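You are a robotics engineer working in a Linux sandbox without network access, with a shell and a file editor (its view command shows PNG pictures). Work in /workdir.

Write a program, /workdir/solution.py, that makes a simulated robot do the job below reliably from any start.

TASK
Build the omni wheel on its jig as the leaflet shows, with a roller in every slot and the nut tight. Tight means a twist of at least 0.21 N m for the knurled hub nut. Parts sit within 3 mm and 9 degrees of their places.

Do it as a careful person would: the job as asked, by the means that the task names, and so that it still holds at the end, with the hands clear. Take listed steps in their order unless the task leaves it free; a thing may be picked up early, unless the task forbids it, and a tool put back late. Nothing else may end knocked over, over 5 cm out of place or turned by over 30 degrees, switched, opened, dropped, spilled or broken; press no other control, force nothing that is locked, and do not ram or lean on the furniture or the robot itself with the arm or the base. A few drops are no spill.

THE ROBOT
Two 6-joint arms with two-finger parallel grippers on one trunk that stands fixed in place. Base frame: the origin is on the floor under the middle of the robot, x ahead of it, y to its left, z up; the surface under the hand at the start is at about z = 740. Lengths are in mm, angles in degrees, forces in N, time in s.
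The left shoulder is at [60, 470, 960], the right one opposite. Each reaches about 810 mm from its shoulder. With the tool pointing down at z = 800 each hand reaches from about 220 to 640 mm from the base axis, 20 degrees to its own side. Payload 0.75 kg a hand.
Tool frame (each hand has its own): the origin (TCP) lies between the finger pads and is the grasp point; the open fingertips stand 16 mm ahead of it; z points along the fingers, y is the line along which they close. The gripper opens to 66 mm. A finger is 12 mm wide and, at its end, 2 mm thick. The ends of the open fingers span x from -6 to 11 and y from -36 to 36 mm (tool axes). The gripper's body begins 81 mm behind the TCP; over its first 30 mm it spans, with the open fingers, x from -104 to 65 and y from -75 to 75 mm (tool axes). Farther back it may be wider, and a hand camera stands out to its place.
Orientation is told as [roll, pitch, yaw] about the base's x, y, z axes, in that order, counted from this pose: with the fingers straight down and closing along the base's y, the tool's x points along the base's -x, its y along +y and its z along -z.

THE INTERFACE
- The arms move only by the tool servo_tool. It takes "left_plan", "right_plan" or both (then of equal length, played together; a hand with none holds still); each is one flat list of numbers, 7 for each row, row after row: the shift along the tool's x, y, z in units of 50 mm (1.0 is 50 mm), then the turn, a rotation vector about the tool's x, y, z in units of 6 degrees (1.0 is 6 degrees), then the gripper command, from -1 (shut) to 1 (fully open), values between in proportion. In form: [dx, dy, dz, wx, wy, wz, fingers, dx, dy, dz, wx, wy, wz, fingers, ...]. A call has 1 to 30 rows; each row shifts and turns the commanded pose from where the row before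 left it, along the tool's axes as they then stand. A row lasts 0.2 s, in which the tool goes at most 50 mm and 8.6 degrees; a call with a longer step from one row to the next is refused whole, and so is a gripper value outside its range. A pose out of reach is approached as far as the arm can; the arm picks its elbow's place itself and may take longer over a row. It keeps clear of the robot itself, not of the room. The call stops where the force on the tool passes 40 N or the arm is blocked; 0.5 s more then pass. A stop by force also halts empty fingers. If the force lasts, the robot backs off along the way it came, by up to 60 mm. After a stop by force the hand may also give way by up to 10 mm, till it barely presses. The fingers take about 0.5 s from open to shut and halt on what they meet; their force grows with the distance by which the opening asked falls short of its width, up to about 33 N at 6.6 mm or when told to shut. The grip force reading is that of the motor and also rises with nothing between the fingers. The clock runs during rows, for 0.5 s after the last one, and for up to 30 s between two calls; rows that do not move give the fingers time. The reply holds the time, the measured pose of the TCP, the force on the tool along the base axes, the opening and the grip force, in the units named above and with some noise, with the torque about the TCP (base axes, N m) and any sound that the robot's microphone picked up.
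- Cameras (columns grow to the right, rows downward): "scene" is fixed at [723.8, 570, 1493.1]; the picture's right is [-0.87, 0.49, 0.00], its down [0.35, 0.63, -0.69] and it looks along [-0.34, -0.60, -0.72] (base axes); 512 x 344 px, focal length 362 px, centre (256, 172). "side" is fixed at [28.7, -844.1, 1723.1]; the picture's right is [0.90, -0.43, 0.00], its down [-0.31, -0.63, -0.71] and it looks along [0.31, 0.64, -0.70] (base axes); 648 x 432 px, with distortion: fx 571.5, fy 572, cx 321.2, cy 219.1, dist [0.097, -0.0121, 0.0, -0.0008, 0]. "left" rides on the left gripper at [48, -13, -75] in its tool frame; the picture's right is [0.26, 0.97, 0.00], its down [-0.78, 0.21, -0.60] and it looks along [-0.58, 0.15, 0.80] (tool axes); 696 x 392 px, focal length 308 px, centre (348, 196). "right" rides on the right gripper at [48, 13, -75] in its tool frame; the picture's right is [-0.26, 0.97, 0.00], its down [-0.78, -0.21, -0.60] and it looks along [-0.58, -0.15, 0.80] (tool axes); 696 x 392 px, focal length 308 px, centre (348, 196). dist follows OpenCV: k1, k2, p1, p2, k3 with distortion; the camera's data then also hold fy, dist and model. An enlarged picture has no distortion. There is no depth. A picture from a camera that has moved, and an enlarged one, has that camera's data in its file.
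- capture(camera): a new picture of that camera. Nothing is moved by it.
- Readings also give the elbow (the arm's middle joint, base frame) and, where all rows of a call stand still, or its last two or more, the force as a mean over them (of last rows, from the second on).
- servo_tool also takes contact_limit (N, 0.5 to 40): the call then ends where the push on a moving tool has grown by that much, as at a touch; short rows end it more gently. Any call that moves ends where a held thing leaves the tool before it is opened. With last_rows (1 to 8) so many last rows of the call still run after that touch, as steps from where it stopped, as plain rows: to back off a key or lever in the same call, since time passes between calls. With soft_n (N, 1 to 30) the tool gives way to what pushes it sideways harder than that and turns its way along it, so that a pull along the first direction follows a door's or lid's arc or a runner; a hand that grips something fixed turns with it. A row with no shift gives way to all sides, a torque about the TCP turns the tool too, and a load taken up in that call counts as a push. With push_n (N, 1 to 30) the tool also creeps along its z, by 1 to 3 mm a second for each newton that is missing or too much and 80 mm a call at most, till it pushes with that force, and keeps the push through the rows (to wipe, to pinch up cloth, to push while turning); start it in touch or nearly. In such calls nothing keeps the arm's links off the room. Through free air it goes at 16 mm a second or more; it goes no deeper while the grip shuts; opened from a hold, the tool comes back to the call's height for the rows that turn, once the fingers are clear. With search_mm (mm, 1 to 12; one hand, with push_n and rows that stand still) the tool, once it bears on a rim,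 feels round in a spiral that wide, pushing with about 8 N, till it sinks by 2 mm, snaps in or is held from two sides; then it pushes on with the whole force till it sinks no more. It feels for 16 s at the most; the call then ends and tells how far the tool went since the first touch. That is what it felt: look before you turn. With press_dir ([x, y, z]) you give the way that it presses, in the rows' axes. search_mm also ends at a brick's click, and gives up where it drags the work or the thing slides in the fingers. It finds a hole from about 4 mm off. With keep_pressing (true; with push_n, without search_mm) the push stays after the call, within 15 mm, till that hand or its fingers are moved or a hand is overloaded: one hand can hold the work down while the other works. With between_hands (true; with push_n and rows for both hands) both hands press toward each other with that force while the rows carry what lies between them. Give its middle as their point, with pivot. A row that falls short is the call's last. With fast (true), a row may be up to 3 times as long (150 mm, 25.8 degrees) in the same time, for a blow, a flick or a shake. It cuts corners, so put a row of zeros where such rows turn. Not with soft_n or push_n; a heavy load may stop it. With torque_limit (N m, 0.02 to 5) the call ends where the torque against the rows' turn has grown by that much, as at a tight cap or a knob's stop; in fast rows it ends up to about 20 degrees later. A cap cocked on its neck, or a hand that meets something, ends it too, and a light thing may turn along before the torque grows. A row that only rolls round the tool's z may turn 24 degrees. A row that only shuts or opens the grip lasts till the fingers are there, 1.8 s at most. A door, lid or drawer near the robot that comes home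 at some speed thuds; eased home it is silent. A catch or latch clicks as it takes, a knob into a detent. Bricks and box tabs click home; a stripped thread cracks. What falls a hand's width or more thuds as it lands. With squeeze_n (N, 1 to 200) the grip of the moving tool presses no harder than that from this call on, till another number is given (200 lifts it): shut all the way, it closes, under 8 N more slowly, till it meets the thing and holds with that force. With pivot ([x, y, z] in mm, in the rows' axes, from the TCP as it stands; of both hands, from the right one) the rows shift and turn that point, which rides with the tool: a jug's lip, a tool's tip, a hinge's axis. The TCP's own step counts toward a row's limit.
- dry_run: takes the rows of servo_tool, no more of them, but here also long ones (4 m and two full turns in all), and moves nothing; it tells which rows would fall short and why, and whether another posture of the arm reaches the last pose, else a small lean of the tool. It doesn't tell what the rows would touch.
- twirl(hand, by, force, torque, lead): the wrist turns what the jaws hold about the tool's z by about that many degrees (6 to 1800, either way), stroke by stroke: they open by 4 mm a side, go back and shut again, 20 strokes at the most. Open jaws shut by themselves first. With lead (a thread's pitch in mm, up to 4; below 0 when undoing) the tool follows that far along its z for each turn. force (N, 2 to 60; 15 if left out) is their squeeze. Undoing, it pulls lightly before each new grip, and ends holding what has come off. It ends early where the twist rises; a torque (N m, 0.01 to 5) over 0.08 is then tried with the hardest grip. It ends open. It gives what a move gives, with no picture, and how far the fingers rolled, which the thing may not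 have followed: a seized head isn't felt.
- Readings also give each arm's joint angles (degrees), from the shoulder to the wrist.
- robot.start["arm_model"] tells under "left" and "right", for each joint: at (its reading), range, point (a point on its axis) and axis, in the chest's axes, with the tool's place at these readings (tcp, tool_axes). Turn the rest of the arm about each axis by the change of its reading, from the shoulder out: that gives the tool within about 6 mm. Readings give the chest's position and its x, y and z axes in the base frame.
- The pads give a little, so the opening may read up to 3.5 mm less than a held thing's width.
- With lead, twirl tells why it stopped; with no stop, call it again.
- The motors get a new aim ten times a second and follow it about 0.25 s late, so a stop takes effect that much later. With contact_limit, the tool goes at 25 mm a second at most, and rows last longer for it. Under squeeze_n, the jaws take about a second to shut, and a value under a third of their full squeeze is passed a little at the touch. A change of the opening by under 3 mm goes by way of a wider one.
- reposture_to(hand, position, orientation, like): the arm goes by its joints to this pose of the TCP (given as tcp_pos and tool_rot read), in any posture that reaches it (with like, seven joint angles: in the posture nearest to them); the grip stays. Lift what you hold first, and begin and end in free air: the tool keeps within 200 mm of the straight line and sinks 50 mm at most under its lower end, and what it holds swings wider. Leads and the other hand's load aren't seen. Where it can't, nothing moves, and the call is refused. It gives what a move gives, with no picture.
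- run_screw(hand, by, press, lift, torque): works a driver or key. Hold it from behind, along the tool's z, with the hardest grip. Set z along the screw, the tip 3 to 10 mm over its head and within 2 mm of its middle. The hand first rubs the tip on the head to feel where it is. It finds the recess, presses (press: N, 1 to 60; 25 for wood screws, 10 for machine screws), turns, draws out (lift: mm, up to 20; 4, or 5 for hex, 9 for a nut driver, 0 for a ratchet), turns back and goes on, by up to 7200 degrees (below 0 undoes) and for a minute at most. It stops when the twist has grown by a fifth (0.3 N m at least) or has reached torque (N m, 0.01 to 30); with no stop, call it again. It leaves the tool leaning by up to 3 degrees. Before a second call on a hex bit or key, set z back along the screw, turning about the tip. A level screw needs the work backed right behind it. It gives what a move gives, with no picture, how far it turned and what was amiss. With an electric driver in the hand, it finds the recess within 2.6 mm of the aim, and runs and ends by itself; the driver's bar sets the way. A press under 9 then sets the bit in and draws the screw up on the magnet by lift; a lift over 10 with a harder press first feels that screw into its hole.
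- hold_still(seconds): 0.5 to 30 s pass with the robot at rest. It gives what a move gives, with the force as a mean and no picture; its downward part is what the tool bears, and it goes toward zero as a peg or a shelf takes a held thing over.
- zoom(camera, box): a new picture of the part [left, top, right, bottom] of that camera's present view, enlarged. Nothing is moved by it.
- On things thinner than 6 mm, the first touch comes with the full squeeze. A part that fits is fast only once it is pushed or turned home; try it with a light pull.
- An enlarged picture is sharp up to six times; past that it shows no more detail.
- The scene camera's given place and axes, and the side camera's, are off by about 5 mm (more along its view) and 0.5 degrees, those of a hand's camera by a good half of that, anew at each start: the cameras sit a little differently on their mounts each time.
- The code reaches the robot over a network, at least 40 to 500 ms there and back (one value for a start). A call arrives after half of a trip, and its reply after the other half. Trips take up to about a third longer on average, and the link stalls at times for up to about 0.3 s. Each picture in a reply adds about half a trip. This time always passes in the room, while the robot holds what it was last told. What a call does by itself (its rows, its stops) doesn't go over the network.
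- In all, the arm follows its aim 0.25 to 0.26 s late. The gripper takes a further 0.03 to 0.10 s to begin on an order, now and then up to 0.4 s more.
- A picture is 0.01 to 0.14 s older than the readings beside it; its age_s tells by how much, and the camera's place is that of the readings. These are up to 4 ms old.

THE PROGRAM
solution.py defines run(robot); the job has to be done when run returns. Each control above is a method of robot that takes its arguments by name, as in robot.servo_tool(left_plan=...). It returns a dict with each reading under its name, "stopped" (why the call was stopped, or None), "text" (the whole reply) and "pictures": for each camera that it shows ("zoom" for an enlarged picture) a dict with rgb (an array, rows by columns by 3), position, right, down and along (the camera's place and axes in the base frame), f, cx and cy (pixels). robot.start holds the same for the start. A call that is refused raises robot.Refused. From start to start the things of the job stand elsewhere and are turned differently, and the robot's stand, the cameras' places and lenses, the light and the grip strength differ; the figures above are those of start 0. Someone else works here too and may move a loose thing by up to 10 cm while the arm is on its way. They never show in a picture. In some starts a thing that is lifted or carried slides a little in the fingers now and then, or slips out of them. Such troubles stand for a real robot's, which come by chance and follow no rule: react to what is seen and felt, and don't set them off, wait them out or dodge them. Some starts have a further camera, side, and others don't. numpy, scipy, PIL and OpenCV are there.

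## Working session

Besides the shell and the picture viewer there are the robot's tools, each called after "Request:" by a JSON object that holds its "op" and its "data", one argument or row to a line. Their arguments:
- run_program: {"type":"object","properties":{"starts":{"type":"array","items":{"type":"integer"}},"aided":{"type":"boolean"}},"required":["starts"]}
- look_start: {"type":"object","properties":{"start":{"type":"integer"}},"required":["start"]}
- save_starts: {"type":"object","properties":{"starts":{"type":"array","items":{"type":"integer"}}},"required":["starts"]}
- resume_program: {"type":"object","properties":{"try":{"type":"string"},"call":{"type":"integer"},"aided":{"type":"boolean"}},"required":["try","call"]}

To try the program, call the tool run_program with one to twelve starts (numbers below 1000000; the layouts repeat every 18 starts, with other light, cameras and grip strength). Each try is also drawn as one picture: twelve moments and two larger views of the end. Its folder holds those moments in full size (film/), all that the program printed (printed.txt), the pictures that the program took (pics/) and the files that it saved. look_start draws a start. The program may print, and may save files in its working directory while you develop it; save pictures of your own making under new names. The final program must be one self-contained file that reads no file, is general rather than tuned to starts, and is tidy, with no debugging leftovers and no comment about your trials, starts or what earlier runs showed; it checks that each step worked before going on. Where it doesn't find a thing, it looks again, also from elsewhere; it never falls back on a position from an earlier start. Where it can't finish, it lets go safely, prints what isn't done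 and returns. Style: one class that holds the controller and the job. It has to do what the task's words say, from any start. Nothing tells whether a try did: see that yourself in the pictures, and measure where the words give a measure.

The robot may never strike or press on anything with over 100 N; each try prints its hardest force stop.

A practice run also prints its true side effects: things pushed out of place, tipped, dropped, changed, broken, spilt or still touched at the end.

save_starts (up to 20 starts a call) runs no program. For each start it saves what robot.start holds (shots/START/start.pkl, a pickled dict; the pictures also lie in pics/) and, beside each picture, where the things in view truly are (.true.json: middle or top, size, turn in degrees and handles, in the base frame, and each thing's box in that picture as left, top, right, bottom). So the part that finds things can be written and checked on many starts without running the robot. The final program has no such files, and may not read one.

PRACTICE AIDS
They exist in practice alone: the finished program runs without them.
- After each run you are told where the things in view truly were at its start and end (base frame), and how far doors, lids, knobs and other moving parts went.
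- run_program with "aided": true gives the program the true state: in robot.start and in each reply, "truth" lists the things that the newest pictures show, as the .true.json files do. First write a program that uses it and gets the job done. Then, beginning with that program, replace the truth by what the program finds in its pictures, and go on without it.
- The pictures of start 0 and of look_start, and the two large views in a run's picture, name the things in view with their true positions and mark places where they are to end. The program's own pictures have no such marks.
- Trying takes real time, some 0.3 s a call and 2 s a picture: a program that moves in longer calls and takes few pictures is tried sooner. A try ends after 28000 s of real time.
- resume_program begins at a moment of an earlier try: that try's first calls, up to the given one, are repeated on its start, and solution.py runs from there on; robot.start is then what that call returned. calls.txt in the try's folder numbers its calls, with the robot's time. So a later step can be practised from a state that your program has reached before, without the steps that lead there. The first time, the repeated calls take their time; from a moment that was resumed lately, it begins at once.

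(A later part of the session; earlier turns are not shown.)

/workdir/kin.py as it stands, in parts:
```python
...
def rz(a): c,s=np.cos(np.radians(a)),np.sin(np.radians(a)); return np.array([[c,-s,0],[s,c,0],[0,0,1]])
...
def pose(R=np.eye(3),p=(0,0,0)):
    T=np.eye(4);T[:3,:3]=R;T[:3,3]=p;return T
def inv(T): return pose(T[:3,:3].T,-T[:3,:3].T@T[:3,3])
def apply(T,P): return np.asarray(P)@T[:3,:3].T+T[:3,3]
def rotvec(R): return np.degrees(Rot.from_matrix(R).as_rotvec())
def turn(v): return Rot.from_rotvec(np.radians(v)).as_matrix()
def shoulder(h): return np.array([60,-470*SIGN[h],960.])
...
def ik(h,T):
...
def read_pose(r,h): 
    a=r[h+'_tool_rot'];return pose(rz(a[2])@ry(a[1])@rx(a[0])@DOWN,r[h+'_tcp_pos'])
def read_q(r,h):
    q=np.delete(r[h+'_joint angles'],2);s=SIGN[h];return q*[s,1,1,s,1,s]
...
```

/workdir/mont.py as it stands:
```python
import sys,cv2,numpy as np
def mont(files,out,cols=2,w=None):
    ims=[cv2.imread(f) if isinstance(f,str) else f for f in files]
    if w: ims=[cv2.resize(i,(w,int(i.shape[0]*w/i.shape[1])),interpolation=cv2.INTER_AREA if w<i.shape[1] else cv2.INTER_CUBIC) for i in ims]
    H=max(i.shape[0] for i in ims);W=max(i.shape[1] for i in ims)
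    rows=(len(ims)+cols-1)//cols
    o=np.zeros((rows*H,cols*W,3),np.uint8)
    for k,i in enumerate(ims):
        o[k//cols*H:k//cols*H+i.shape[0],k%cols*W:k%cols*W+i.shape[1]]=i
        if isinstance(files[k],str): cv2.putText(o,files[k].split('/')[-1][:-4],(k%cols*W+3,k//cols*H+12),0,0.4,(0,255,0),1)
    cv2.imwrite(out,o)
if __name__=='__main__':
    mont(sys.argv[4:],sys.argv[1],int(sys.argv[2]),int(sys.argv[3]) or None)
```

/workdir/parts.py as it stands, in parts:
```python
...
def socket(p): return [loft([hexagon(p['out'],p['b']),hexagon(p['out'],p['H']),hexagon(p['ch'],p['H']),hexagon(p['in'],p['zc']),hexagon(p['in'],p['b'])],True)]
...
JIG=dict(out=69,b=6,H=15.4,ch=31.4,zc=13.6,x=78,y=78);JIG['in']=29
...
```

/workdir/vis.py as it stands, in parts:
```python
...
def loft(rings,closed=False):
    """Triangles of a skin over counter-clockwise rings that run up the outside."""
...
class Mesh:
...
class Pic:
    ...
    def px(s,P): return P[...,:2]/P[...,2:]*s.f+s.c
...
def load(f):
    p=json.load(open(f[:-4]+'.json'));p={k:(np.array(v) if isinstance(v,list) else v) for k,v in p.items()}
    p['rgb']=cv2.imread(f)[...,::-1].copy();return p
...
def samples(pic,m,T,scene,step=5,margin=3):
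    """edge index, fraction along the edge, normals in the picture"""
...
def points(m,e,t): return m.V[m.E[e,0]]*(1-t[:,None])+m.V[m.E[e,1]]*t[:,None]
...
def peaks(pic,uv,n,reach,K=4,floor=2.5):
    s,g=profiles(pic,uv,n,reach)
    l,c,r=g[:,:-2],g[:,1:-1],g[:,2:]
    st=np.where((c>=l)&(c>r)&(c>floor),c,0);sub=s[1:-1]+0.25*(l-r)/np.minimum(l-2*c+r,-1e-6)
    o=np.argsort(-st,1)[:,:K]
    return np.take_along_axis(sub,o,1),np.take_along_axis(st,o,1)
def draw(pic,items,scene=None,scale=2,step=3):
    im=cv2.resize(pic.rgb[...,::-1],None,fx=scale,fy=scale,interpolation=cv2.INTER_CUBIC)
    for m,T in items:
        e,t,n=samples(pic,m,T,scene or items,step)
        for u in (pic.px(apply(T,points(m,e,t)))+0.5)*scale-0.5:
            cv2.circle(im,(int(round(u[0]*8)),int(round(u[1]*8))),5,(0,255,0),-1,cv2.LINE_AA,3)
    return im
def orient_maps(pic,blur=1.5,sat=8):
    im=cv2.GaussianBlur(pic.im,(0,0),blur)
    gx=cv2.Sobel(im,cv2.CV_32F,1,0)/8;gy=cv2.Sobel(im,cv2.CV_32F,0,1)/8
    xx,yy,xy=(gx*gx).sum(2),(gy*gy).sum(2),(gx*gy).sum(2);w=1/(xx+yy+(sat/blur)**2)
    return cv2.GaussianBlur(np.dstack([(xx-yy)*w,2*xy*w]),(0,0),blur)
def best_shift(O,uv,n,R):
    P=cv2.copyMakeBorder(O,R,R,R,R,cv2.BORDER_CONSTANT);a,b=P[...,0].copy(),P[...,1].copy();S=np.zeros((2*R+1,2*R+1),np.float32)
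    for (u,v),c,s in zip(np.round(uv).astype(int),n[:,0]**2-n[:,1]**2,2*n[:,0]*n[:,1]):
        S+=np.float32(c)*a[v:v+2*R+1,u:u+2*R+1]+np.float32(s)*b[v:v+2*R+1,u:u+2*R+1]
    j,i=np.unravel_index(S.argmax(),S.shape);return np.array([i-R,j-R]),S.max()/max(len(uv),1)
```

```bash
cd /workdir; cat > track.py <<'E'
from vis import *
class Frame:
    def __init__(s,T,parent=None,sigma=None):
        s.T=T.copy();s.parent=parent;s.loosen(sigma)
    def loosen(s,sigma):
        s.prior=s.T.copy();s.sigma=None if sigma is None else np.maximum(np.array(sigma,float),1e-3)
    def world(s): return s.T if s.parent is None else s.parent.world()@s.T
    def chain(s): return [s]+([] if s.parent is None else s.parent.chain())
def twist(T): return np.r_[T[:3,3],rotvec(T[:3,:3])]
def step(d): return pose(turn(d[3:]),d[:3])
class Fit:
    """views: (pic, camera frame); bodies: (mesh, frame); screens hide but are not fitted"""
    def __init__(s,views,bodies,screens=()):
        s.views,s.bodies,s.screens=views,bodies,list(screens)
        s.free=list(dict.fromkeys(f for _,g in views+bodies for f in g.chain() if f.sigma is not None))
    def sample(s,count=500):
        s.sets=[]
        for pic,cam in s.views:
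            C=inv(cam.world());scene=[(m,C@f.world()) for m,f in s.bodies+s.screens]
            for (m,f),(_,T) in zip(s.bodies,scene):
                e,t,n=samples(pic,m,T,scene,5)
                if len(e)>count: k=np.linspace(0,len(e)-1,count).astype(int);e,t,n=e[k],t[k],n[k]
                if len(e): s.sets.append((pic,cam,f,points(m,e,t),n))
    def project(s,pic,cam,f,X):
        C=cam.world();W=apply(f.world(),X);P=apply(inv(C),W);return W,P,pic.px(P)
    def jac(s,pic,cam,f,X,n):
        W,P,uv=s.project(pic,cam,f,X)
        g=np.c_[n,-(n*P[:,:2]).sum(1)/P[:,2]]*(pic.f/P[:,2:])@cam.world()[:3,:3].T
        J=np.zeros((len(X),6*len(s.free)));a,b=f.chain(),cam.chain()
        for i,q in enumerate(s.free):
            sign=(q in a)-(q in b)
            if sign:
                T=q.world();l=g@T[:3,:3]*sign
                J[:,6*i:6*i+6]=np.c_[l,np.cross(apply(inv(T),W),l)*np.pi/180]
        return J,uv
    def solve(s,rows):
        w=np.concatenate([f.sigma**-2 for f in s.free]);H=np.diag(w)
        b=-w*np.concatenate([twist(inv(f.prior)@f.T) for f in s.free])
        for J,r,W in rows: H=H+J.T@(J*W[:,None]);b=b+J.T@(W*r)
        s.cov=np.linalg.inv(H);d=s.cov@b
        for i,f in enumerate(s.free): f.T=f.T@step(d[6*i:6*i+6])
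    def snap(s,mm,blur=2.0):
        s.sample(250);rows=[];score=[]
        for pic,cam,f,X,n in s.sets:
            _,P,uv=s.project(pic,cam,f,X)
            sh,sc=best_shift(pic.orient(blur),uv,n,int(min(mm*pic.f/P[:,2].mean(),220))+1);score.append(sc)
            rows.append((pic,cam,f,X[::4],uv[::4]+sh))
        for _ in range(2):
            R=[]
            for pic,cam,f,X,goal in rows:
                for ax in range(2):
                    J,uv=s.jac(pic,cam,f,X,np.tile(np.eye(2)[ax],(len(X),1)));R.append((J,(goal-uv)[:,ax],np.full(len(X),0.3/len(X))))
            s.solve(R)
        return np.mean(score) if score else 0
    def refine(s,sched=(6,4,3,2,1.4,1,0.8)):
        for k,sg in enumerate(sched):
            if k%2==0 and k<len(sched)-1: s.sample()
            found=[]
            for pic,cam,f,X,n in s.sets:
                uv=s.project(pic,cam,f,X)[2];found.append((uv,)+peaks(pic,uv,n,int(3*sg+2)))
            for _ in range(2):
                rows=[];s.hit={}
                for (pic,cam,f,X,n),(uv0,off,st) in zip(s.sets,found):
                    J,uv=s.jac(pic,cam,f,X,n);off=off-((uv-uv0)*n).sum(1)[:,None]
                    w=np.minimum(st,25)*np.exp(-off**2/2/(1.5*sg)**2);j=w.argmax(1);i=np.arange(len(j));r=off[i,j]
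                    rows.append((J,r,w[i,j]/(w.sum(1)+3)/(1+(r/sg)**2)/sg**2*0.25))
                    s.hit.setdefault(f,[]).append((np.abs(r)<1.2)&(st[i,j]>0))
                s.solve(rows)
        return s
    def share(s,f):
        h=np.concatenate(s.hit.get(f,[[False]]));return h.mean(),int(h.sum())
    def show(s,scale=1):
        o=[]
        for pic,cam in s.views:
            C=inv(cam.world());scene=[(m,C@f.world()) for m,f in s.bodies+s.screens]
            o.append(draw(pic,scene[:len(s.bodies)],scene,scale,4))
        return o
def _orient(s,blur):
    if not hasattr(s,'O'): s.O={}
    if blur not in s.O: s.O[blur]=orient_maps(s,blur)
    return s.O[blur]
Pic.orient=_orient
def finger_solids(w,secs):
    a=[np.array([[x0,y0+w/2,z],[x1,y0+w/2,z],[x2,y1+w/2,z],[x3,y1+w/2,z]]) for z,x0,x1,x2,x3,y0,y1 in secs]
    return [loft(a),loft([(r*[1,-1,1])[::-1] for r in a])]
TIP=[(-22,-14.3,20.5,15.7,-18,3.2,17.7),(16,-2.45,8.5,7.8,-2.45,0.05,1.45)]
SCREEN=[(-70,-24,23,23,-24,4.5,28),(-50,-28,31,31,-28,4.5,28),(-40,-28,31,31,-28,4.2,28),(-31,-22,25,25,-22,3.3,24),(-22,-15,21.3,17,-19,2.7,18.7),(16.7,-3,9,8.5,-3,-0.3,1.9)]
E
cat > t5.py <<'E'
from track import *
from parts import *
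from mont import mont
import pickle,sys,time
np.set_printoptions(precision=2,suppress=True,linewidth=190)
JIG.update(out=68,b=6,H=15.6,ch=30.9,zc=13.8,x=75,y=75);JIG['in']=28.7
mj=Mesh(socket(JIG));o=[]
for sn in (1,4,10):
    J,st,log=pickle.load(open(f'runs/007_start{sn}/log.pkl','rb'));out=[];yaw=None;t0=time.time()
    for h,tag,cmd,r,p in log:
        if p is None: continue
        pic=Pic(p);tool=Frame(read_pose(r,h),None,[8,8,8,3,3,3]);cam=Frame(inv(tool.T)@pic.T,tool)
        scr=[(Mesh(finger_solids(66,SCREEN)),tool)];best=None
        for y in ([-90+k for k in range(-24,25,8)] if yaw is None else [yaw]):
            jf=Frame(pose(rz(y),[J[0],J[1],740]));tool.T=tool.prior.copy()
            F=Fit([(pic,cam)],[(mj,jf)],scr);F.snap(30);F.snap(6);F.refine((8,6,4,3,2,1.4,1,0.8))
            if best is None or F.share(jf)[0]>best[0][0]: best=(F.share(jf),tool.T.copy(),jf,F.show()[0],y)
        if yaw is None: yaw=best[4]-rotvec(best[1][:3,:3]@tool.prior[:3,:3].T)[2]; print('yaw',yaw);continue
        out.append((h,tag,r,best[1],best[0],cam.T))
        if tag=='rand' and len(o)<6: o.append(best[3])
        if sn==1: print(h,tag,best[0],best[1][:3,3]-tool.prior[:3,3],rotvec(best[1][:3,:3]@tool.prior[:3,:3].T),read_q(r,h))
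    pickle.dump(out,open(f'v/cal{sn}.pkl','wb'));print(time.time()-t0)
mont(o,'v/a.png',2)
E
python3 t5.py
```

```text
yaw -92.93709868312726
right ('j', 0, 0) (np.float64(0.9754098360655737), 357) [-13.11   6.56  -7.5 ] [-2.28 -0.57 -0.11] [43.3 46.5 61.7  0.3 44.  -0.2]
right ('j', 0, 0) (np.float64(0.9727520435967303), 357) [-12.76   6.58  -7.41] [-2.28 -0.6  -0.09] [43.8 46.7 61.4  0.1 44.1 -0.4]
right ('j', 1, 0) (np.float64(0.978021978021978), 356) [-12.85   6.48  -7.49] [-2.28 -0.59 -0.12] [43.6 46.4 61.5  0.5 44.2 -0.5]
right ('j', 1, 0) (np.float64(0.9697802197802198), 353) [-13.15   6.34  -7.24] [-2.21 -0.55 -0.05] [43.6 48.3 61.1  0.2 44.4 -0.5]
right ('j', 2, 0) (np.float64(0.9809264305177112), 360) [-12.79   6.59  -6.58] [-2.2  -0.65 -0.09] [43.6 48.  61.1  0.4 44.  -0.5]
right ('j', 2, 0) (np.float64(0.9807692307692307), 357) [-13.07   6.24  -7.04] [-2.23 -0.57 -0.08] [43.5 47.8 61.1  0.1 44.6 -0.4]
right ('j', 3, 0) (np.float64(0.9701897018970189), 358) [-12.93   6.54  -7.4 ] [-2.27 -0.6  -0.11] [43.5 47.8 60.6  0.  44.6 -0.4]
right ('j', 3, 0) (np.float64(0.9808219178082191), 358) [-12.9    6.59  -7.35] [-2.25 -0.6  -0.07] [43.5 47.7 61.1  0.6 44.3 -0.4]
right ('j', 4, 0) (np.float64(0.9863760217983651), 362) [-12.93   6.57  -7.23] [-2.26 -0.59 -0.09] [43.5 47.6 61.1  0.3 43.9 -0.4]
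right ('j', 4, 0) (np.float64(0.9834254143646409), 356) [-13.05   6.36  -7.29] [-2.25 -0.56 -0.08] [43.5 47.6 61.   0.1 44.8 -0.4]
right ('j', 5, 0) (np.float64(0.978319783197832), 361) [-13.01   6.5   -7.62] [-2.28 -0.62 -0.14] [43.5 47.5 61.   0.1 44.3 -0.6]
right ('j', 5, 0) (np.float64(0.9699453551912568), 355) [-13.24   6.3   -7.45] [-2.3  -0.59 -0.13] [43.5 47.5 61.   0.1 44.5 -0.2]
right rand (np.float64(0.9752747252747253), 355) [-7.43  7.36 -6.37] [-1.94 -0.46 -0.41] [47.6 54.2 35.3 -7.8 73.  89.1]
right rand (np.float64(0.982078853046595), 274) [-12.12   7.96  -7.63] [-2.72 -0.69 -0.44] [ 50.8  34.5  82.8 -26.3  33.7   3.8]
right rand (np.float64(0.9968847352024922), 320) [-16.63   3.42  -7.65] [-1.54 -0.88  0.1 ] [ 30.6  54.3  45.8  30.   65.3 -59.7]
right rand (np.float64(0.9858356940509915), 348) [-8.54  9.81 -5.52] [-2.89 -0.89 -0.87] [ 56.2  46.5  71.7 -50.4  40.6  82.7]
right rand (np.float64(0.9327354260089686), 208) [-15.64  10.83  -5.71] [-1.99 -0.48  0.45] [38.2 19.8 95.8 18.2 33.  -7.5]
right rand (np.float64(0.965625), 309) [-15.87   9.39  -7.  ] [-1.95 -0.89  0.19] [ 38.1  36.5  83.4  28.   26.9 -22.6]
right rand (np.float64(0.9779411764705882), 266) [-15.04   4.98  -8.16] [-1.62 -0.21  0.1 ] [ 34.1  41.6  52.5  16.9  69.7 -44.7]
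right rand (np.float64(1.0), 252) [-5.65 12.61 -4.97] [-2.64 -0.87 -0.64] [ 61.9  35.7  72.2 -36.6  54.3 106.9]
right rand (np.float64(0.9775280898876404), 348) [-9.91  5.58 -7.15] [-2.82 -0.55 -0.63] [ 53.8  49.   62.4 -33.5  45.   -1.4]
right rand (np.float64(0.9196141479099679), 286) [-16.19   9.26  -5.44] [-1.28 -1.06  0.26] [29.7 40.  74.3 40.4 47.1  2.3]
right rand (np.float64(0.961038961038961), 222) [-15.33  12.97  -5.79] [-1.46 -0.93  0.59] [ 34.8  19.4 101.7  40.6  27.1   7.6]
right rand (np.float64(0.9924242424242424), 262) [-9.12  9.95 -7.04] [-2.38 -0.35 -0.54] [ 57.5  40.8  58.2 -25.   65.4  37.3]
right rand (np.float64(0.9721254355400697), 279) [-9.68  8.15 -7.11] [-1.59 -0.39 -0.08] [41.8 45.5 45.7  5.8 70.8 54.8]
right rand (np.float64(0.9560723514211886), 370) [-8.37  8.76 -5.6 ] [-2.65 -0.82 -0.57] [ 51.1  45.   67.3 -26.9  40.6  88. ]
left base (np.float64(0.9829059829059829), 345) [-6.13  5.5  -1.54] [-0.68  0.49 -2.92] [-42.7  45.1  64.1  -0.6  43.4   0.4]
left rand (np.float64(0.935672514619883), 320) [-6.96  4.48 -2.31] [-1.1   0.54 -3.4 ] [-40.5  47.5  47.3  -5.6  67.2  49.1]
left rand (np.float64(0.9470198675496688), 286) [-5.02  8.24 -1.32] [-0.4   0.54 -2.52] [-46.7  33.8  87.9  18.3  23.6  18.6]
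left rand (np.float64(0.925531914893617), 348) [-6.54  5.27 -2.07] [-0.56  0.97 -3.48] [-42.6  61.4  26.1  -1.9  76.6 -71.2]
left rand (np.float64(0.9917355371900827), 240) [-7.68 10.69 -4.42] [-0.17  1.18 -2.87] [-61.9  41.8  62.1  34.8  66.  -19.5]
left rand (np.float64(0.9737827715355806), 260) [-3.45  9.35 -2.34] [-0.37  0.31 -2.57] [-48.2  28.3  97.6  35.1  17.6  -7.2]
left rand (np.float64(0.9824561403508771), 224) [-2.33  9.5  -1.48] [-0.35  0.51 -2.53] [-46.2  22.7  95.    3.9  28.1 -46.7]
left rand (np.float64(0.9730769230769231), 253) [-0.34  7.18 -1.37] [-0.67  0.08 -2.7 ] [-34.6  24.   92.9 -32.8  33.4 -23.1]
left rand (np.float64(0.9760956175298805), 245) [-3.79  3.76 -1.44] [-0.69  0.74 -3.58] [-37.8  45.8  38.8 -11.   81.3 -17.4]
left rand (np.float64(1.0), 230) [-0.41  7.83 -1.  ] [-0.78 -0.16 -2.48] [-35.3  22.9 106.  -54.6  16.3  92.5]
left rand (np.float64(0.975), 234) [-4.9   5.21 -2.43] [-0.49  1.06 -3.54] [-45.   46.6  33.7   0.8  85.7 -24.6]
left rand (np.float64(0.9850187265917603), 263) [-2.54  5.09 -0.22] [-1.19 -0.31 -2.61] [-28.6  37.9  84.5 -56.2  36.8 136.6]
left rand (np.float64(0.9814814814814815), 318) [-6.71  6.11 -2.98] [-0.59  0.83 -3.39] [-46.6  50.7  39.2   5.4  73.8 -41.7]
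left rand (np.float64(0.9784172661870504), 272) [-5.85  8.57 -2.65] [-0.25  1.56 -3.42] [-52.   49.   35.6  10.9  80.5 -91.7]
left rand (np.float64(0.9772727272727273), 258) [-7.08  8.14 -3.51] [-0.51  1.1  -3.12] [-53.6  40.7  61.4  22.   61.1   7.4]
8.54062533378601
yaw -89.34684803843375
8.881752967834473
yaw -89.78645631835565
8.30816388130188
```

```bash
cd /workdir; cat > t6.py <<'E'
from kin import *
import pickle
np.set_printoptions(precision=2,suppress=True,linewidth=190)
for sn in (1,4,10):
    J,st,log=pickle.load(open(f'runs/007_start{sn}/log.pkl','rb'))
    for hh in ('right','left'):
      for j in range(6):
        print(sn,hh,j,np.array([(ik(h,cmd)-ik(h,read_pose(r,h)))[j] for h,tag,cmd,r,p in log if tag[0]=='j' and tag[1]==j and h==hh]))
J,st,log=pickle.load(open(f'runs/007_start1/log.pkl','rb'))
prev=None
for h,tag,cmd,r,p in log:
    q=ik(h,read_pose(r,h))
    if tag=='rand': print(h,np.sign(q-prev),ik(h,cmd)-q,q-read_q(r,h),r['chest position'])
    prev=q
E
python3 t6.py
```

```text
1 right 0 [-0.17  0.23  0.24  0.29  0.21  0.21 -0.37 -0.3  -0.43 -0.44]
1 right 1 [-1.36 -0.26  0.28  0.29  0.24  0.14 -0.85 -1.61 -1.6  -1.77]
1 right 2 [-0.19  0.79  0.28  0.17  0.35  0.67  0.28  0.25  0.54  0.46]
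1 right 3 [-0.39  0.33  0.15 -0.28  0.12  0.08 -0.27 -0.56 -0.27  0.09]
1 right 4 [-0.59  0.09  0.13 -0.01 -0.14 -0.4  -0.96 -0.79 -0.51 -0.84]
1 right 5 [-0.2   0.53  0.37  0.82 -0.12  0.56 -0.58 -0.12 -0.37 -0.59]
1 left 0 [-0.09 -0.1   0.09 -0.28]
1 left 1 [-1.33  0.16  0.21 -1.61]
1 left 2 [ 0.18  0.81  0.89 -0.1 ]
1 left 3 [0.18 0.58 0.87 0.04]
1 left 4 [-0.54 -0.19 -0.06 -1.16]
1 left 5 [-0.32  0.03  0.43 -0.23]
4 right 0 [-0.13  0.3   0.16  0.19  0.33  0.04 -0.26 -0.08 -0.23 -0.17]
4 right 1 [-1.67 -0.63  0.07  0.12  0.29 -0.06 -1.14 -1.95 -2.04 -1.91]
4 right 2 [0.54 1.02 0.95 0.74 0.93 0.86 0.6  0.34 0.76 0.48]
4 right 3 [-0.4  -0.29  0.2  -0.05  0.21  0.06 -0.19 -0.16 -0.27 -0.64]
4 right 4 [-0.67 -0.4  -0.52 -1.   -0.77 -0.31 -1.27 -1.02 -1.25 -1.04]
4 right 5 [-0.42  0.54  0.61  0.22  0.5   0.61 -0.07 -0.67 -0.16 -0.39]
4 left 0 [-0.06  0.03  0.15 -0.3 ]
4 left 1 [-1.55  0.43 -0.03 -1.75]
4 left 2 [-0.02  0.35  0.44 -0.37]
4 left 3 [ 0.05  0.56  0.74 -0.05]
4 left 4 [-0.51 -0.44  0.13 -0.48]
4 left 5 [-0.93  0.54  0.37 -0.32]
10 right 0 [-0.12  0.17  0.2   0.23  0.24 -0.01 -0.18 -0.1  -0.2  -0.19]
10 right 1 [-1.65 -0.62  0.    0.23  0.05  0.2  -0.85 -1.74 -1.79 -1.91]
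10 right 2 [-0.33  0.5   0.56  0.17  0.23  0.21 -0.4  -0.06 -0.12  0.31]
10 right 3 [-0.93  0.09 -0.34 -0.26 -0.4   0.   -0.5  -0.28 -0.73 -0.24]
10 right 4 [-0.71 -0.29 -0.1  -0.45 -0.12 -0.65 -0.81 -1.03 -1.14 -0.77]
10 right 5 [-0.18  0.53  0.15  0.43  0.58  0.24 -0.33  0.04 -0.05 -0.14]
10 left 0 [-0.17  0.26  0.17 -0.13]
10 left 1 [-1.65  0.2   0.41 -1.67]
10 left 2 [-0.04  0.5   0.55  0.19]
10 left 3 [-0.18  0.61  0.95  0.46]
10 left 4 [-1.37 -0.3  -0.24 -1.1 ]
10 left 5 [-0.85  0.47  0.25 -0.66]
right [ 1.  1. -1. -1.  1.  1.] [ 0.36  0.34 -0.38  0.16 -0.03  0.59] [-0.01 -0.09  0.15 -0.06  0.04  0.1 ] [-0.1, -0.1, 960.0]
right [ 1. -1.  1. -1. -1. -1.] [-0.07 -1.22  0.5   0.52 -0.66 -1.19] [-0.02 -0.08  0.15 -0.03 -0.04  0.12] [-0.1, -0.1, 960.0]
right [-1.  1. -1.  1.  1. -1.] [-0.07  0.42 -0.72  0.57  0.28 -0.58] [ 0.06 -0.09  0.01  0.   -0.04  0.06] [-0.1, -0.1, 960.0]
right [ 1. -1.  1. -1. -1.  1.] [ 0.1   0.31 -0.38 -0.06  0.01  0.47] [ 0.04 -0.09  0.12  0.01 -0.01  0.11] [-0.1, -0.1, 960.0]
right [-1. -1.  1.  1. -1. -1.] [-0.12 -0.79  0.3   0.91 -0.21 -1.04] [-0.01 -0.07  0.08 -0.08 -0.08  0.12] [-0.1, -0.1, 960.0]
right [-1.  1. -1.  1. -1. -1.] [-0.34  0.81 -0.78  0.58 -0.53 -0.91] [ 0.02 -0.17  0.22  0.1  -0.15  0.04] [-0.1, -0.1, 960.0]
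right [-1.  1. -1. -1.  1. -1.] [-0.38  0.54 -0.63 -0.13  0.27 -0.69] [ 0.02 -0.11  0.1  -0.06 -0.11  0.13] [-0.1, -0.1, 960.0]
right [ 1. -1.  1. -1. -1.  1.] [ 0.22  0.35 -0.65  0.2   0.2   0.37] [-0.01 -0.05  0.16 -0.09 -0.08  0.1 ] [-0.1, -0.1, 960.0]
right [-1.  1. -1.  1. -1. -1.] [-0.31  0.25 -0.34  0.43 -0.24 -0.84] [-0.03 -0.05  0.07  0.01 -0.01  0.08] [-0.1, -0.1, 960.0]
right [-1. -1.  1.  1.  1.  1.] [-0.23 -0.99 -0.06  0.13  0.12  0.23] [ 0.03 -0.12  0.07  0.05 -0.04  0.03] [-0.1, -0.1, 960.0]
right [ 1. -1.  1.  1. -1.  1.] [ 0.21 -0.76  0.21 -0.57 -0.24  0.7 ] [-0.03 -0.1   0.2   0.16 -0.18 -0.08] [-0.1, -0.1, 960.0]
right [ 1.  1. -1. -1.  1.  1.] [ 0.04  0.35 -0.31  0.09 -0.22 -0.61] [ 0.01 -0.09  0.12 -0.03 -0.01  0.17] [-0.1, -0.1, 960.0]
right [-1.  1. -1.  1.  1.  1.] [-0.22  0.55 -0.73  0.3  -0.16  0.05] [ 0.02 -0.19  0.25 -0.04 -0.19  0.09] [-0.1, -0.1, 960.0]
right [ 1. -1.  1. -1. -1.  1.] [-0.16  0.19  0.64 -0.28 -0.68 -0.22] [-0.   -0.08  0.01 -0.13  0.09  0.24] [-0.1, -0.1, 960.0]
left [ 1.  1. -1. -1.  1.  1.] [ 0.31  0.1  -0.24  0.24 -0.02  0.71] [-0.01 -0.16  0.29 -0.03 -0.18 -0.06] [-0.1, -0.1, 960.0]
left [-1. -1.  1.  1. -1. -1.] [-0.15 -1.38  0.81  1.32 -0.61 -1.26] [-0.01 -0.08  0.06 -0.13 -0.07  0.18] [-0.1, -0.1, 960.0]
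left [ 1.  1. -1. -1.  1. -1.] [ 0.24 -1.26  2.69  0.09 -1.95 -0.59] [-0.05 -0.18  0.3   0.04 -0.14 -0.02] [-0.1, -0.1, 960.0]
left [-1. -1.  1.  1. -1.  1.] [ 0.01 -1.4   0.7   0.07 -0.48  0.34] [-0.04 -0.14  0.19  0.12 -0.1  -0.16] [-0.1, -0.1, 960.0]
left [ 1. -1.  1.  1. -1.  1.] [-0.   -0.9   0.42 -0.35 -0.52  0.52] [-0.02 -0.04  0.06 -0.16  0.01  0.11] [-0.1, -0.1, 960.0]
left [ 1. -1. -1. -1.  1. -1.] [ 0.27 -0.92 -0.22 -0.02  0.06 -0.26] [ 0.03 -0.03  0.08  0.08  0.01 -0.17] [-0.1, -0.1, 960.0]
left [ 1.  1. -1. -1.  1.  1.] [ 0.24  0.44 -0.3  -0.76 -0.09  0.94] [-0.04 -0.1   0.01  0.09 -0.04 -0.14] [-0.1, -0.1, 960.0]
left [-1.  1. -1.  1.  1.  1.] [-0.17  0.13 -0.1   0.44 -0.09  0.68] [ 0.04 -0.18  0.42  0.01 -0.27  0.02] [-0.1, -0.1, 960.0]
left [ 1. -1.  1. -1. -1.  1.] [ 0.43 -0.92  0.32 -0.56 -0.13  0.88] [-0.04 -0.02  0.11 -0.13  0.06  0.08] [-0.1, -0.1, 960.0]
left [-1.  1. -1.  1.  1. -1.] [-0.43  0.31 -0.53  0.24  0.32 -0.47] [ 0.02 -0.09  0.12 -0.01  0.   -0.05] [-0.1, -0.1, 960.0]
left [ 1. -1.  1. -1. -1.  1.] [ 0.2   0.33 -0.67  0.87 -0.04 -0.45] [ 0.05 -0.02  0.07 -0.09  0.07  0.1 ] [-0.1, -0.1, 960.0]
left [-1.  1. -1.  1.  1. -1.] [-0.18  0.28 -0.51 -0.11  0.26 -0.38] [-0.   -0.16  0.22  0.05 -0.1  -0.02] [-0.1, -0.1, 960.0]
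left [-1. -1. -1.  1.  1. -1.] [-0.29 -1.7  -0.01  0.2   0.03 -0.52] [-0.01 -0.06 -0.02 -0.01  0.09  0.01] [-0.1, -0.1, 960.0]
left [-1. -1.  1.  1. -1.  1.] [-0.28 -1.34  0.58  0.06 -0.4   0.54] [ 0.02 -0.17  0.26 -0.05 -0.1  -0.09] [-0.1, -0.1, 960.0]
```

```bash
cd /workdir; cat > t7.py <<'E'
from track import *
import pickle
from scipy.optimize import least_squares
np.set_printoptions(precision=2,suppress=True,linewidth=190)
def gravity(q):
    a=np.radians(q[1]+11.3);b=np.radians(q[1]+q[2]);R=fk('right',q)[:3,:3];A=rz(q[0]);B=A@ry(q[1]+q[2])
    ax=[A[:,1],A[:,1],B[:,2],(B@rz(q[3]))[:,1],R[:,2]]
    tq=[np.cross(R[:,2],[0,0,-1])@x for x in ax];tx=[np.cross(R[:,0],[0,0,-1])@x for x in ax]
    return np.array([0,0.55*np.sin(a)+0.35*np.sin(b)+0.1*tq[0],0.75*np.sin(b)+0.25*tq[1],tq[2],tq[3],tx[4]])
for mode in ('off','off+g','off+g+base'):
  for sn in (1,4,10):
    D=pickle.load(open(f'v/cal{sn}.pkl','rb'));D=[d for d in D if d[1] in('rand','base') or d[1][1]==0]
    def res(x,raw=False):
        o=[];Jg=pose(rz(x[2]),[x[0],x[1],0]);c=pose(np.eye(3),[560,0,740]);Jg=c@Jg@inv(c)@pose(np.eye(3),[0,0,0])
        for h,tag,r,T,sh,M in D:
            p=x[3:27] if h=='right' else x[27:51]
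            Tr=read_pose(r,h);q=ik(h,Tr)
            S=pose(np.eye(3),shoulder(h))
            P=S@step(p[18:24])@inv(S)@fk(h,q+p[:6]+p[6:12]*gravity(q))@step(p[12:18])
            e=twist(inv(P@M)@Jg@T@M);o.append(e)
        o=np.array(o)
        if raw: return o
        sg=np.r_[[2]*6,[2 if 'g' in mode else 1e-3]*6,3,3,3,.4,.4,.4,[3 if 'base' in mode else 1e-3]*3,[.5 if 'base' in mode else 1e-3]*3]
        return np.r_[(o/[.3,.3,.3,.1,.1,.1]).ravel(),x[:3]/[10,10,3],x[3:27]/sg,x[27:]/sg]
    x=least_squares(res,np.zeros(51)).x
    print(mode,sn,res(x,True).std(0),x[:3]);print('   R',x[3:27]);print('   L',x[27:])
E
python3 t7.py
```

```text
off 1 [0.52 0.64 0.5  0.16 0.15 0.12] [ 7.93 -3.86  2.67]
   R [ 0.22  0.77 -0.43 -1.09  0.77 -2.2   0.   -0.   -0.   -0.    0.    0.    0.71  2.9   0.6  -0.14 -0.   -0.09 -0.   -0.   -0.   -0.   -0.    0.  ]
   L [ 0.38  0.03  0.16 -1.55  0.04  1.2   0.   -0.    0.    0.   -0.   -0.   -1.48 -0.78  1.28 -0.13 -0.23  0.05 -0.    0.   -0.   -0.    0.    0.  ]
off 4 [0.33 0.47 0.48 0.11 0.08 0.08] [-2.56 -5.47 -0.91]
   R [-1.18  0.12  0.06  2.35  0.64 -0.73 -0.   -0.   -0.    0.    0.    0.   -1.68 -1.34  6.29 -0.45 -0.08 -0.03  0.   -0.   -0.    0.    0.   -0.  ]
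   L [ 0.12 -0.02  0.17 -1.24 -0.77 -0.29  0.    0.   -0.    0.    0.    0.   -2.26 -1.4   5.41 -0.02 -0.1  -0.01 -0.    0.   -0.   -0.    0.    0.  ]
off 10 [0.63 0.61 0.31 0.12 0.14 0.15] [-10.61  13.88   0.12]
   R [ 1.29  0.51  0.13 -3.52  0.56  2.36 -0.   -0.   -0.    0.    0.    0.    1.06 -1.33  6.1   0.33 -0.3   0.09 -0.    0.    0.   -0.   -0.    0.  ]
   L [-1.11  0.2  -0.19  2.85  1.93  2.19  0.    0.    0.    0.    0.   -0.    2.38 -4.54  2.31  0.26  0.4   0.09  0.   -0.    0.    0.    0.   -0.  ]
off+g 1 [0.51 0.64 0.49 0.16 0.14 0.1 ] [ 7.8  -3.6   2.69]
   R [ 0.24  0.9  -0.27 -1.09  0.75 -2.18 -0.   -0.12 -0.25 -0.12  0.04  0.13  0.76  2.92  0.52 -0.13  0.02 -0.09 -0.   -0.   -0.   -0.   -0.    0.  ]
   L [ 0.4   0.14 -1.23 -1.55  0.09  1.2  -0.   -0.25  1.92  0.31 -0.28 -0.02 -1.49 -0.89  1.44 -0.14 -0.24  0.05 -0.    0.   -0.   -0.    0.    0.  ]
off+g 4 [0.34 0.42 0.46 0.12 0.07 0.06] [-2.55 -5.38 -0.9 ]
   R [-1.18  0.57 -0.65  2.36  0.67 -0.75 -0.   -0.52  0.82  0.17  0.06 -0.01 -1.82 -1.27  6.26 -0.46 -0.12 -0.03  0.   -0.   -0.    0.    0.   -0.  ]
   L [ 0.13 -0.17  0.5  -1.24 -0.81 -0.3  -0.    0.12 -0.35  0.2   0.16 -0.   -2.28 -1.4   5.7  -0.02 -0.12 -0.01 -0.    0.   -0.   -0.    0.    0.  ]
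off+g 10 [0.65 0.6  0.31 0.11 0.13 0.12] [-10.6   13.98   0.14]
   R [ 1.29  0.73 -0.   -3.51  0.58  2.34 -0.   -0.24  0.11  0.01 -0.01 -0.01  1.03 -1.31  6.02  0.33 -0.31  0.09 -0.    0.    0.   -0.   -0.    0.  ]
   L [-1.1  -0.06  0.2   2.86  1.85  2.15 -0.    0.17 -0.37  0.48  0.34 -0.14  2.3  -4.53  2.97  0.24  0.37  0.09  0.   -0.    0.   -0.    0.   -0.  ]
off+g+base 1 [0.52 0.48 0.47 0.12 0.12 0.08] [ 6.6  -3.43  2.62]
   R [ 0.34  1.33 -0.27 -0.99  0.7  -2.    0.   -0.07 -0.15  0.19  0.2   0.06  0.7   3.09  0.72 -0.15  0.07 -0.08 -0.37 -0.65 -0.75  0.26 -0.59  0.02]
   L [ 0.24 -0.47 -1.15 -1.27  0.07  1.14  0.    0.08  1.74  0.19 -0.08 -0.05 -1.21 -0.85  0.94 -0.26 -0.17  0.05 -0.22  0.96 -1.47 -0.08  0.45  0.01]
off+g+base 4 [0.35 0.4  0.45 0.08 0.06 0.05] [-2.88 -4.88 -0.88]
   R [-1.02  0.24 -0.55  2.28  0.77 -0.71 -0.   -0.39  0.7   0.04  0.   -0.03 -1.8  -1.28  5.83 -0.37 -0.12 -0.03  0.54 -0.09 -1.38  0.02  0.19 -0.06]
   L [ 0.1  -0.8   0.5  -1.11 -0.79 -0.33  0.    0.26 -0.46 -0.05  0.18 -0.01 -2.18 -1.38  5.23 -0.09 -0.1  -0.01 -0.29  0.53 -0.6   0.25  0.52  0.01]
off+g+base 10 [0.47 0.39 0.31 0.07 0.12 0.1 ] [-9.16 12.58 -0.02]
   R [ 1.02  0.83 -0.2  -3.26  0.47  2.36  0.   -0.33  0.5   0.18  0.06 -0.02  0.96 -1.18  6.47  0.11 -0.25  0.09 -0.19  0.34  0.77 -0.31 -0.37  0.06]
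   L [-0.99 -0.84  0.2   2.91  1.89  2.37 -0.    0.07 -0.58  0.02  0.23 -0.1   2.36 -4.42  2.47  0.2   0.31  0.09  1.02 -1.48  1.07  0.67  0.91 -0.06]
```

```bash
cd /workdir && ls -la && wc -l *.py && cat kin.py
```

```text
total 96
drwxr-xr-x  8 agent agent 4096 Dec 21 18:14 .
drwxr-xr-x 22 root  root  4096 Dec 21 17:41 ..
drwxr-xr-x  2 agent agent 4096 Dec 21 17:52 __pycache__
-rw-r--r--  1 agent agent 3033 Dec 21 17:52 kin.py
-rw-r--r--  1 agent agent  767 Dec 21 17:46 mont.py
-rw-r--r--  1 agent agent 2847 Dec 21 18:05 parts.py
drwxr-xr-x  2 agent agent 4096 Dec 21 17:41 pics
drwxr-xr-x 10 agent agent 4096 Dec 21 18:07 runs
-rw-r--r--  1 agent agent 3193 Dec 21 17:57 shapefit.py
drwxr-xr-x 20 agent agent 4096 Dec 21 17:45 shots
-rw-r--r--  1 agent agent 2068 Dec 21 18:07 solution.py
drwxr-xr-x  3 agent agent 4096 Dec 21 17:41 start0
-rw-r--r--  1 agent agent  480 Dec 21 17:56 t1.py
-rw-r--r--  1 agent agent 1119 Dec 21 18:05 t2.py
-rw-r--r--  1 agent agent  788 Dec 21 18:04 t3.py
-rw-r--r--  1 agent agent 2796 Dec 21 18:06 t4.py
-rw-r--r--  1 agent agent 1375 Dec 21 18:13 t5.py
-rw-r--r--  1 agent agent  597 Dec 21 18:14 t6.py
-rw-r--r--  1 agent agent 1527 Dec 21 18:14 t7.py
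-rw-r--r--  1 agent agent 4556 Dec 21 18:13 track.py
drwxr-xr-x  2 agent agent 4096 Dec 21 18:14 v
-rw-r--r--  1 agent agent 5118 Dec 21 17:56 vis.py
   62 kin.py
   13 mont.py
   34 parts.py
   58 shapefit.py
   37 solution.py
   10 t1.py
   16 t2.py
   14 t3.py
   44 t4.py
   23 t5.py
   14 t6.py
   26 t7.py
   87 track.py
   95 vis.py
  533 total
import numpy as np
from scipy.spatial.transform import Rotation as Rot
SIGN={'left':-1,'right':1}
def rx(a): c,s=np.cos(np.radians(a)),np.sin(np.radians(a)); return np.array([[1,0,0],[0,c,-s],[0,s,c]])
def ry(a): c,s=np.cos(np.radians(a)),np.sin(np.radians(a)); return np.array([[c,0,s],[0,1,0],[-s,0,c]])
def rz(a): c,s=np.cos(np.radians(a)),np.sin(np.radians(a)); return np.array([[c,-s,0],[s,c,0],[0,0,1]])
DOWN=np.diag([-1.,1,-1])
def pose(R=np.eye(3),p=(0,0,0)):
    T=np.eye(4);T[:3,:3]=R;T[:3,3]=p;return T
def inv(T): return pose(T[:3,:3].T,-T[:3,:3].T@T[:3,3])
def apply(T,P): return np.asarray(P)@T[:3,:3].T+T[:3,3]
def rotvec(R): return np.degrees(Rot.from_matrix(R).as_rotvec())
def turn(v): return Rot.from_rotvec(np.radians(v)).as_matrix()
def shoulder(h): return np.array([60,-470*SIGN[h],960.])
def fk(h,q):
    A=rz(q[0]);B=A@ry(q[1]+q[2])
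    R=B@rz(q[3])@ry(q[4])@rz(q[5])
    return pose(R,shoulder(h)+A@ry(q[1])@[60,0,300]+B@[0,0,300]+R@[0,0,199.7])
LOW=np.array([-175,-104,2,-175,-105,-175]);HIGH=np.array([175,70,178,175,126,175])
def ik(h,T):
    w=T[:3,3]-199.7*T[:3,2]-shoulder(h)
    a=np.degrees(np.arctan2(w[1],w[0]));r=np.hypot(w[0],w[1]);L=np.hypot(60,300);o=np.degrees(np.arctan2(60,300))
    c=(r*r+w[2]**2-L*L-300**2)/(2*L*300)
    if abs(c)>1: return None
    e=np.arccos(c)
    q2=np.degrees(np.arctan2(r,w[2])-np.arctan2(300*np.sin(e),L+300*np.cos(e)))-o
    q4=np.degrees(e)+o
    W=(rz(a)@ry(q2+q4)).T@T[:3,:3]
    q6=np.degrees(np.arccos(np.clip(W[2,2],-1,1)))
    q5=np.degrees(np.arctan2(W[1,2],W[0,2]));q7=np.degrees(np.arctan2(W[2,1],-W[2,0]))
    return np.array([a,q2,q4,q5,q6,q7])
def read_pose(r,h): 
    a=r[h+'_tool_rot'];return pose(rz(a[2])@ry(a[1])@rx(a[0])@DOWN,r[h+'_tcp_pos'])
def read_q(r,h):
    q=np.delete(r[h+'_joint angles'],2);s=SIGN[h];return q*[s,1,1,s,1,s]
def lean(az,th,roll=0): return rz(az)@ry(-th)@DOWN@rz(roll)
def rows(Ts,g):
    out=[]
    for A,B in zip(Ts[:-1],Ts[1:]):
        D=inv(A)@B
        out+=[float(x) for x in list(D[:3,3]/50)+list(rotvec(D[:3,:3])/6)+[g]]
    return out
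def line(A,B,mm=30,deg=6):
    v=rotvec(A[:3,:3].T@B[:3,:3]);d=B[:3,3]-A[:3,3]
    n=int(max(1,np.ceil(np.linalg.norm(d)/mm),np.ceil(np.linalg.norm(v)/deg)))
    return [pose(A[:3,:3]@turn(v*i/n),A[:3,3]+d*i/n) for i in range(n+1)]
def campose(p): return pose(np.array([p['right'],p['down'],p['along']]).T,p['position'])
def azim(h,p):
    d=np.asarray(p)[:2]-shoulder(h)[:2];return np.degrees(np.arctan2(d[1],d[0]))
class Simple:
    def __init__(s,robot):
        s.robot=robot;s.r=robot.start
        s.cmd={h:read_pose(s.r,h) for h in SIGN};s.g={h:1. for h in SIGN}
        s.mount={h:inv(s.cmd[h])@campose(s.r['pictures'][h]) for h in SIGN}
    def go(s,h,T,g=None,mm=30,deg=6,**k):
        if g is not None: s.g[h]=g
        Ts=line(s.cmd[h],T,mm,deg)
        for i in range(0,len(Ts)-1,30):
            s.r=s.robot.servo_tool(**{h+'_plan':rows(Ts[i:i+31],s.g[h])},**k)
            if s.r['stopped']: print('STOP',s.r['stopped'])
        s.cmd[h]=T
        return s.r
```

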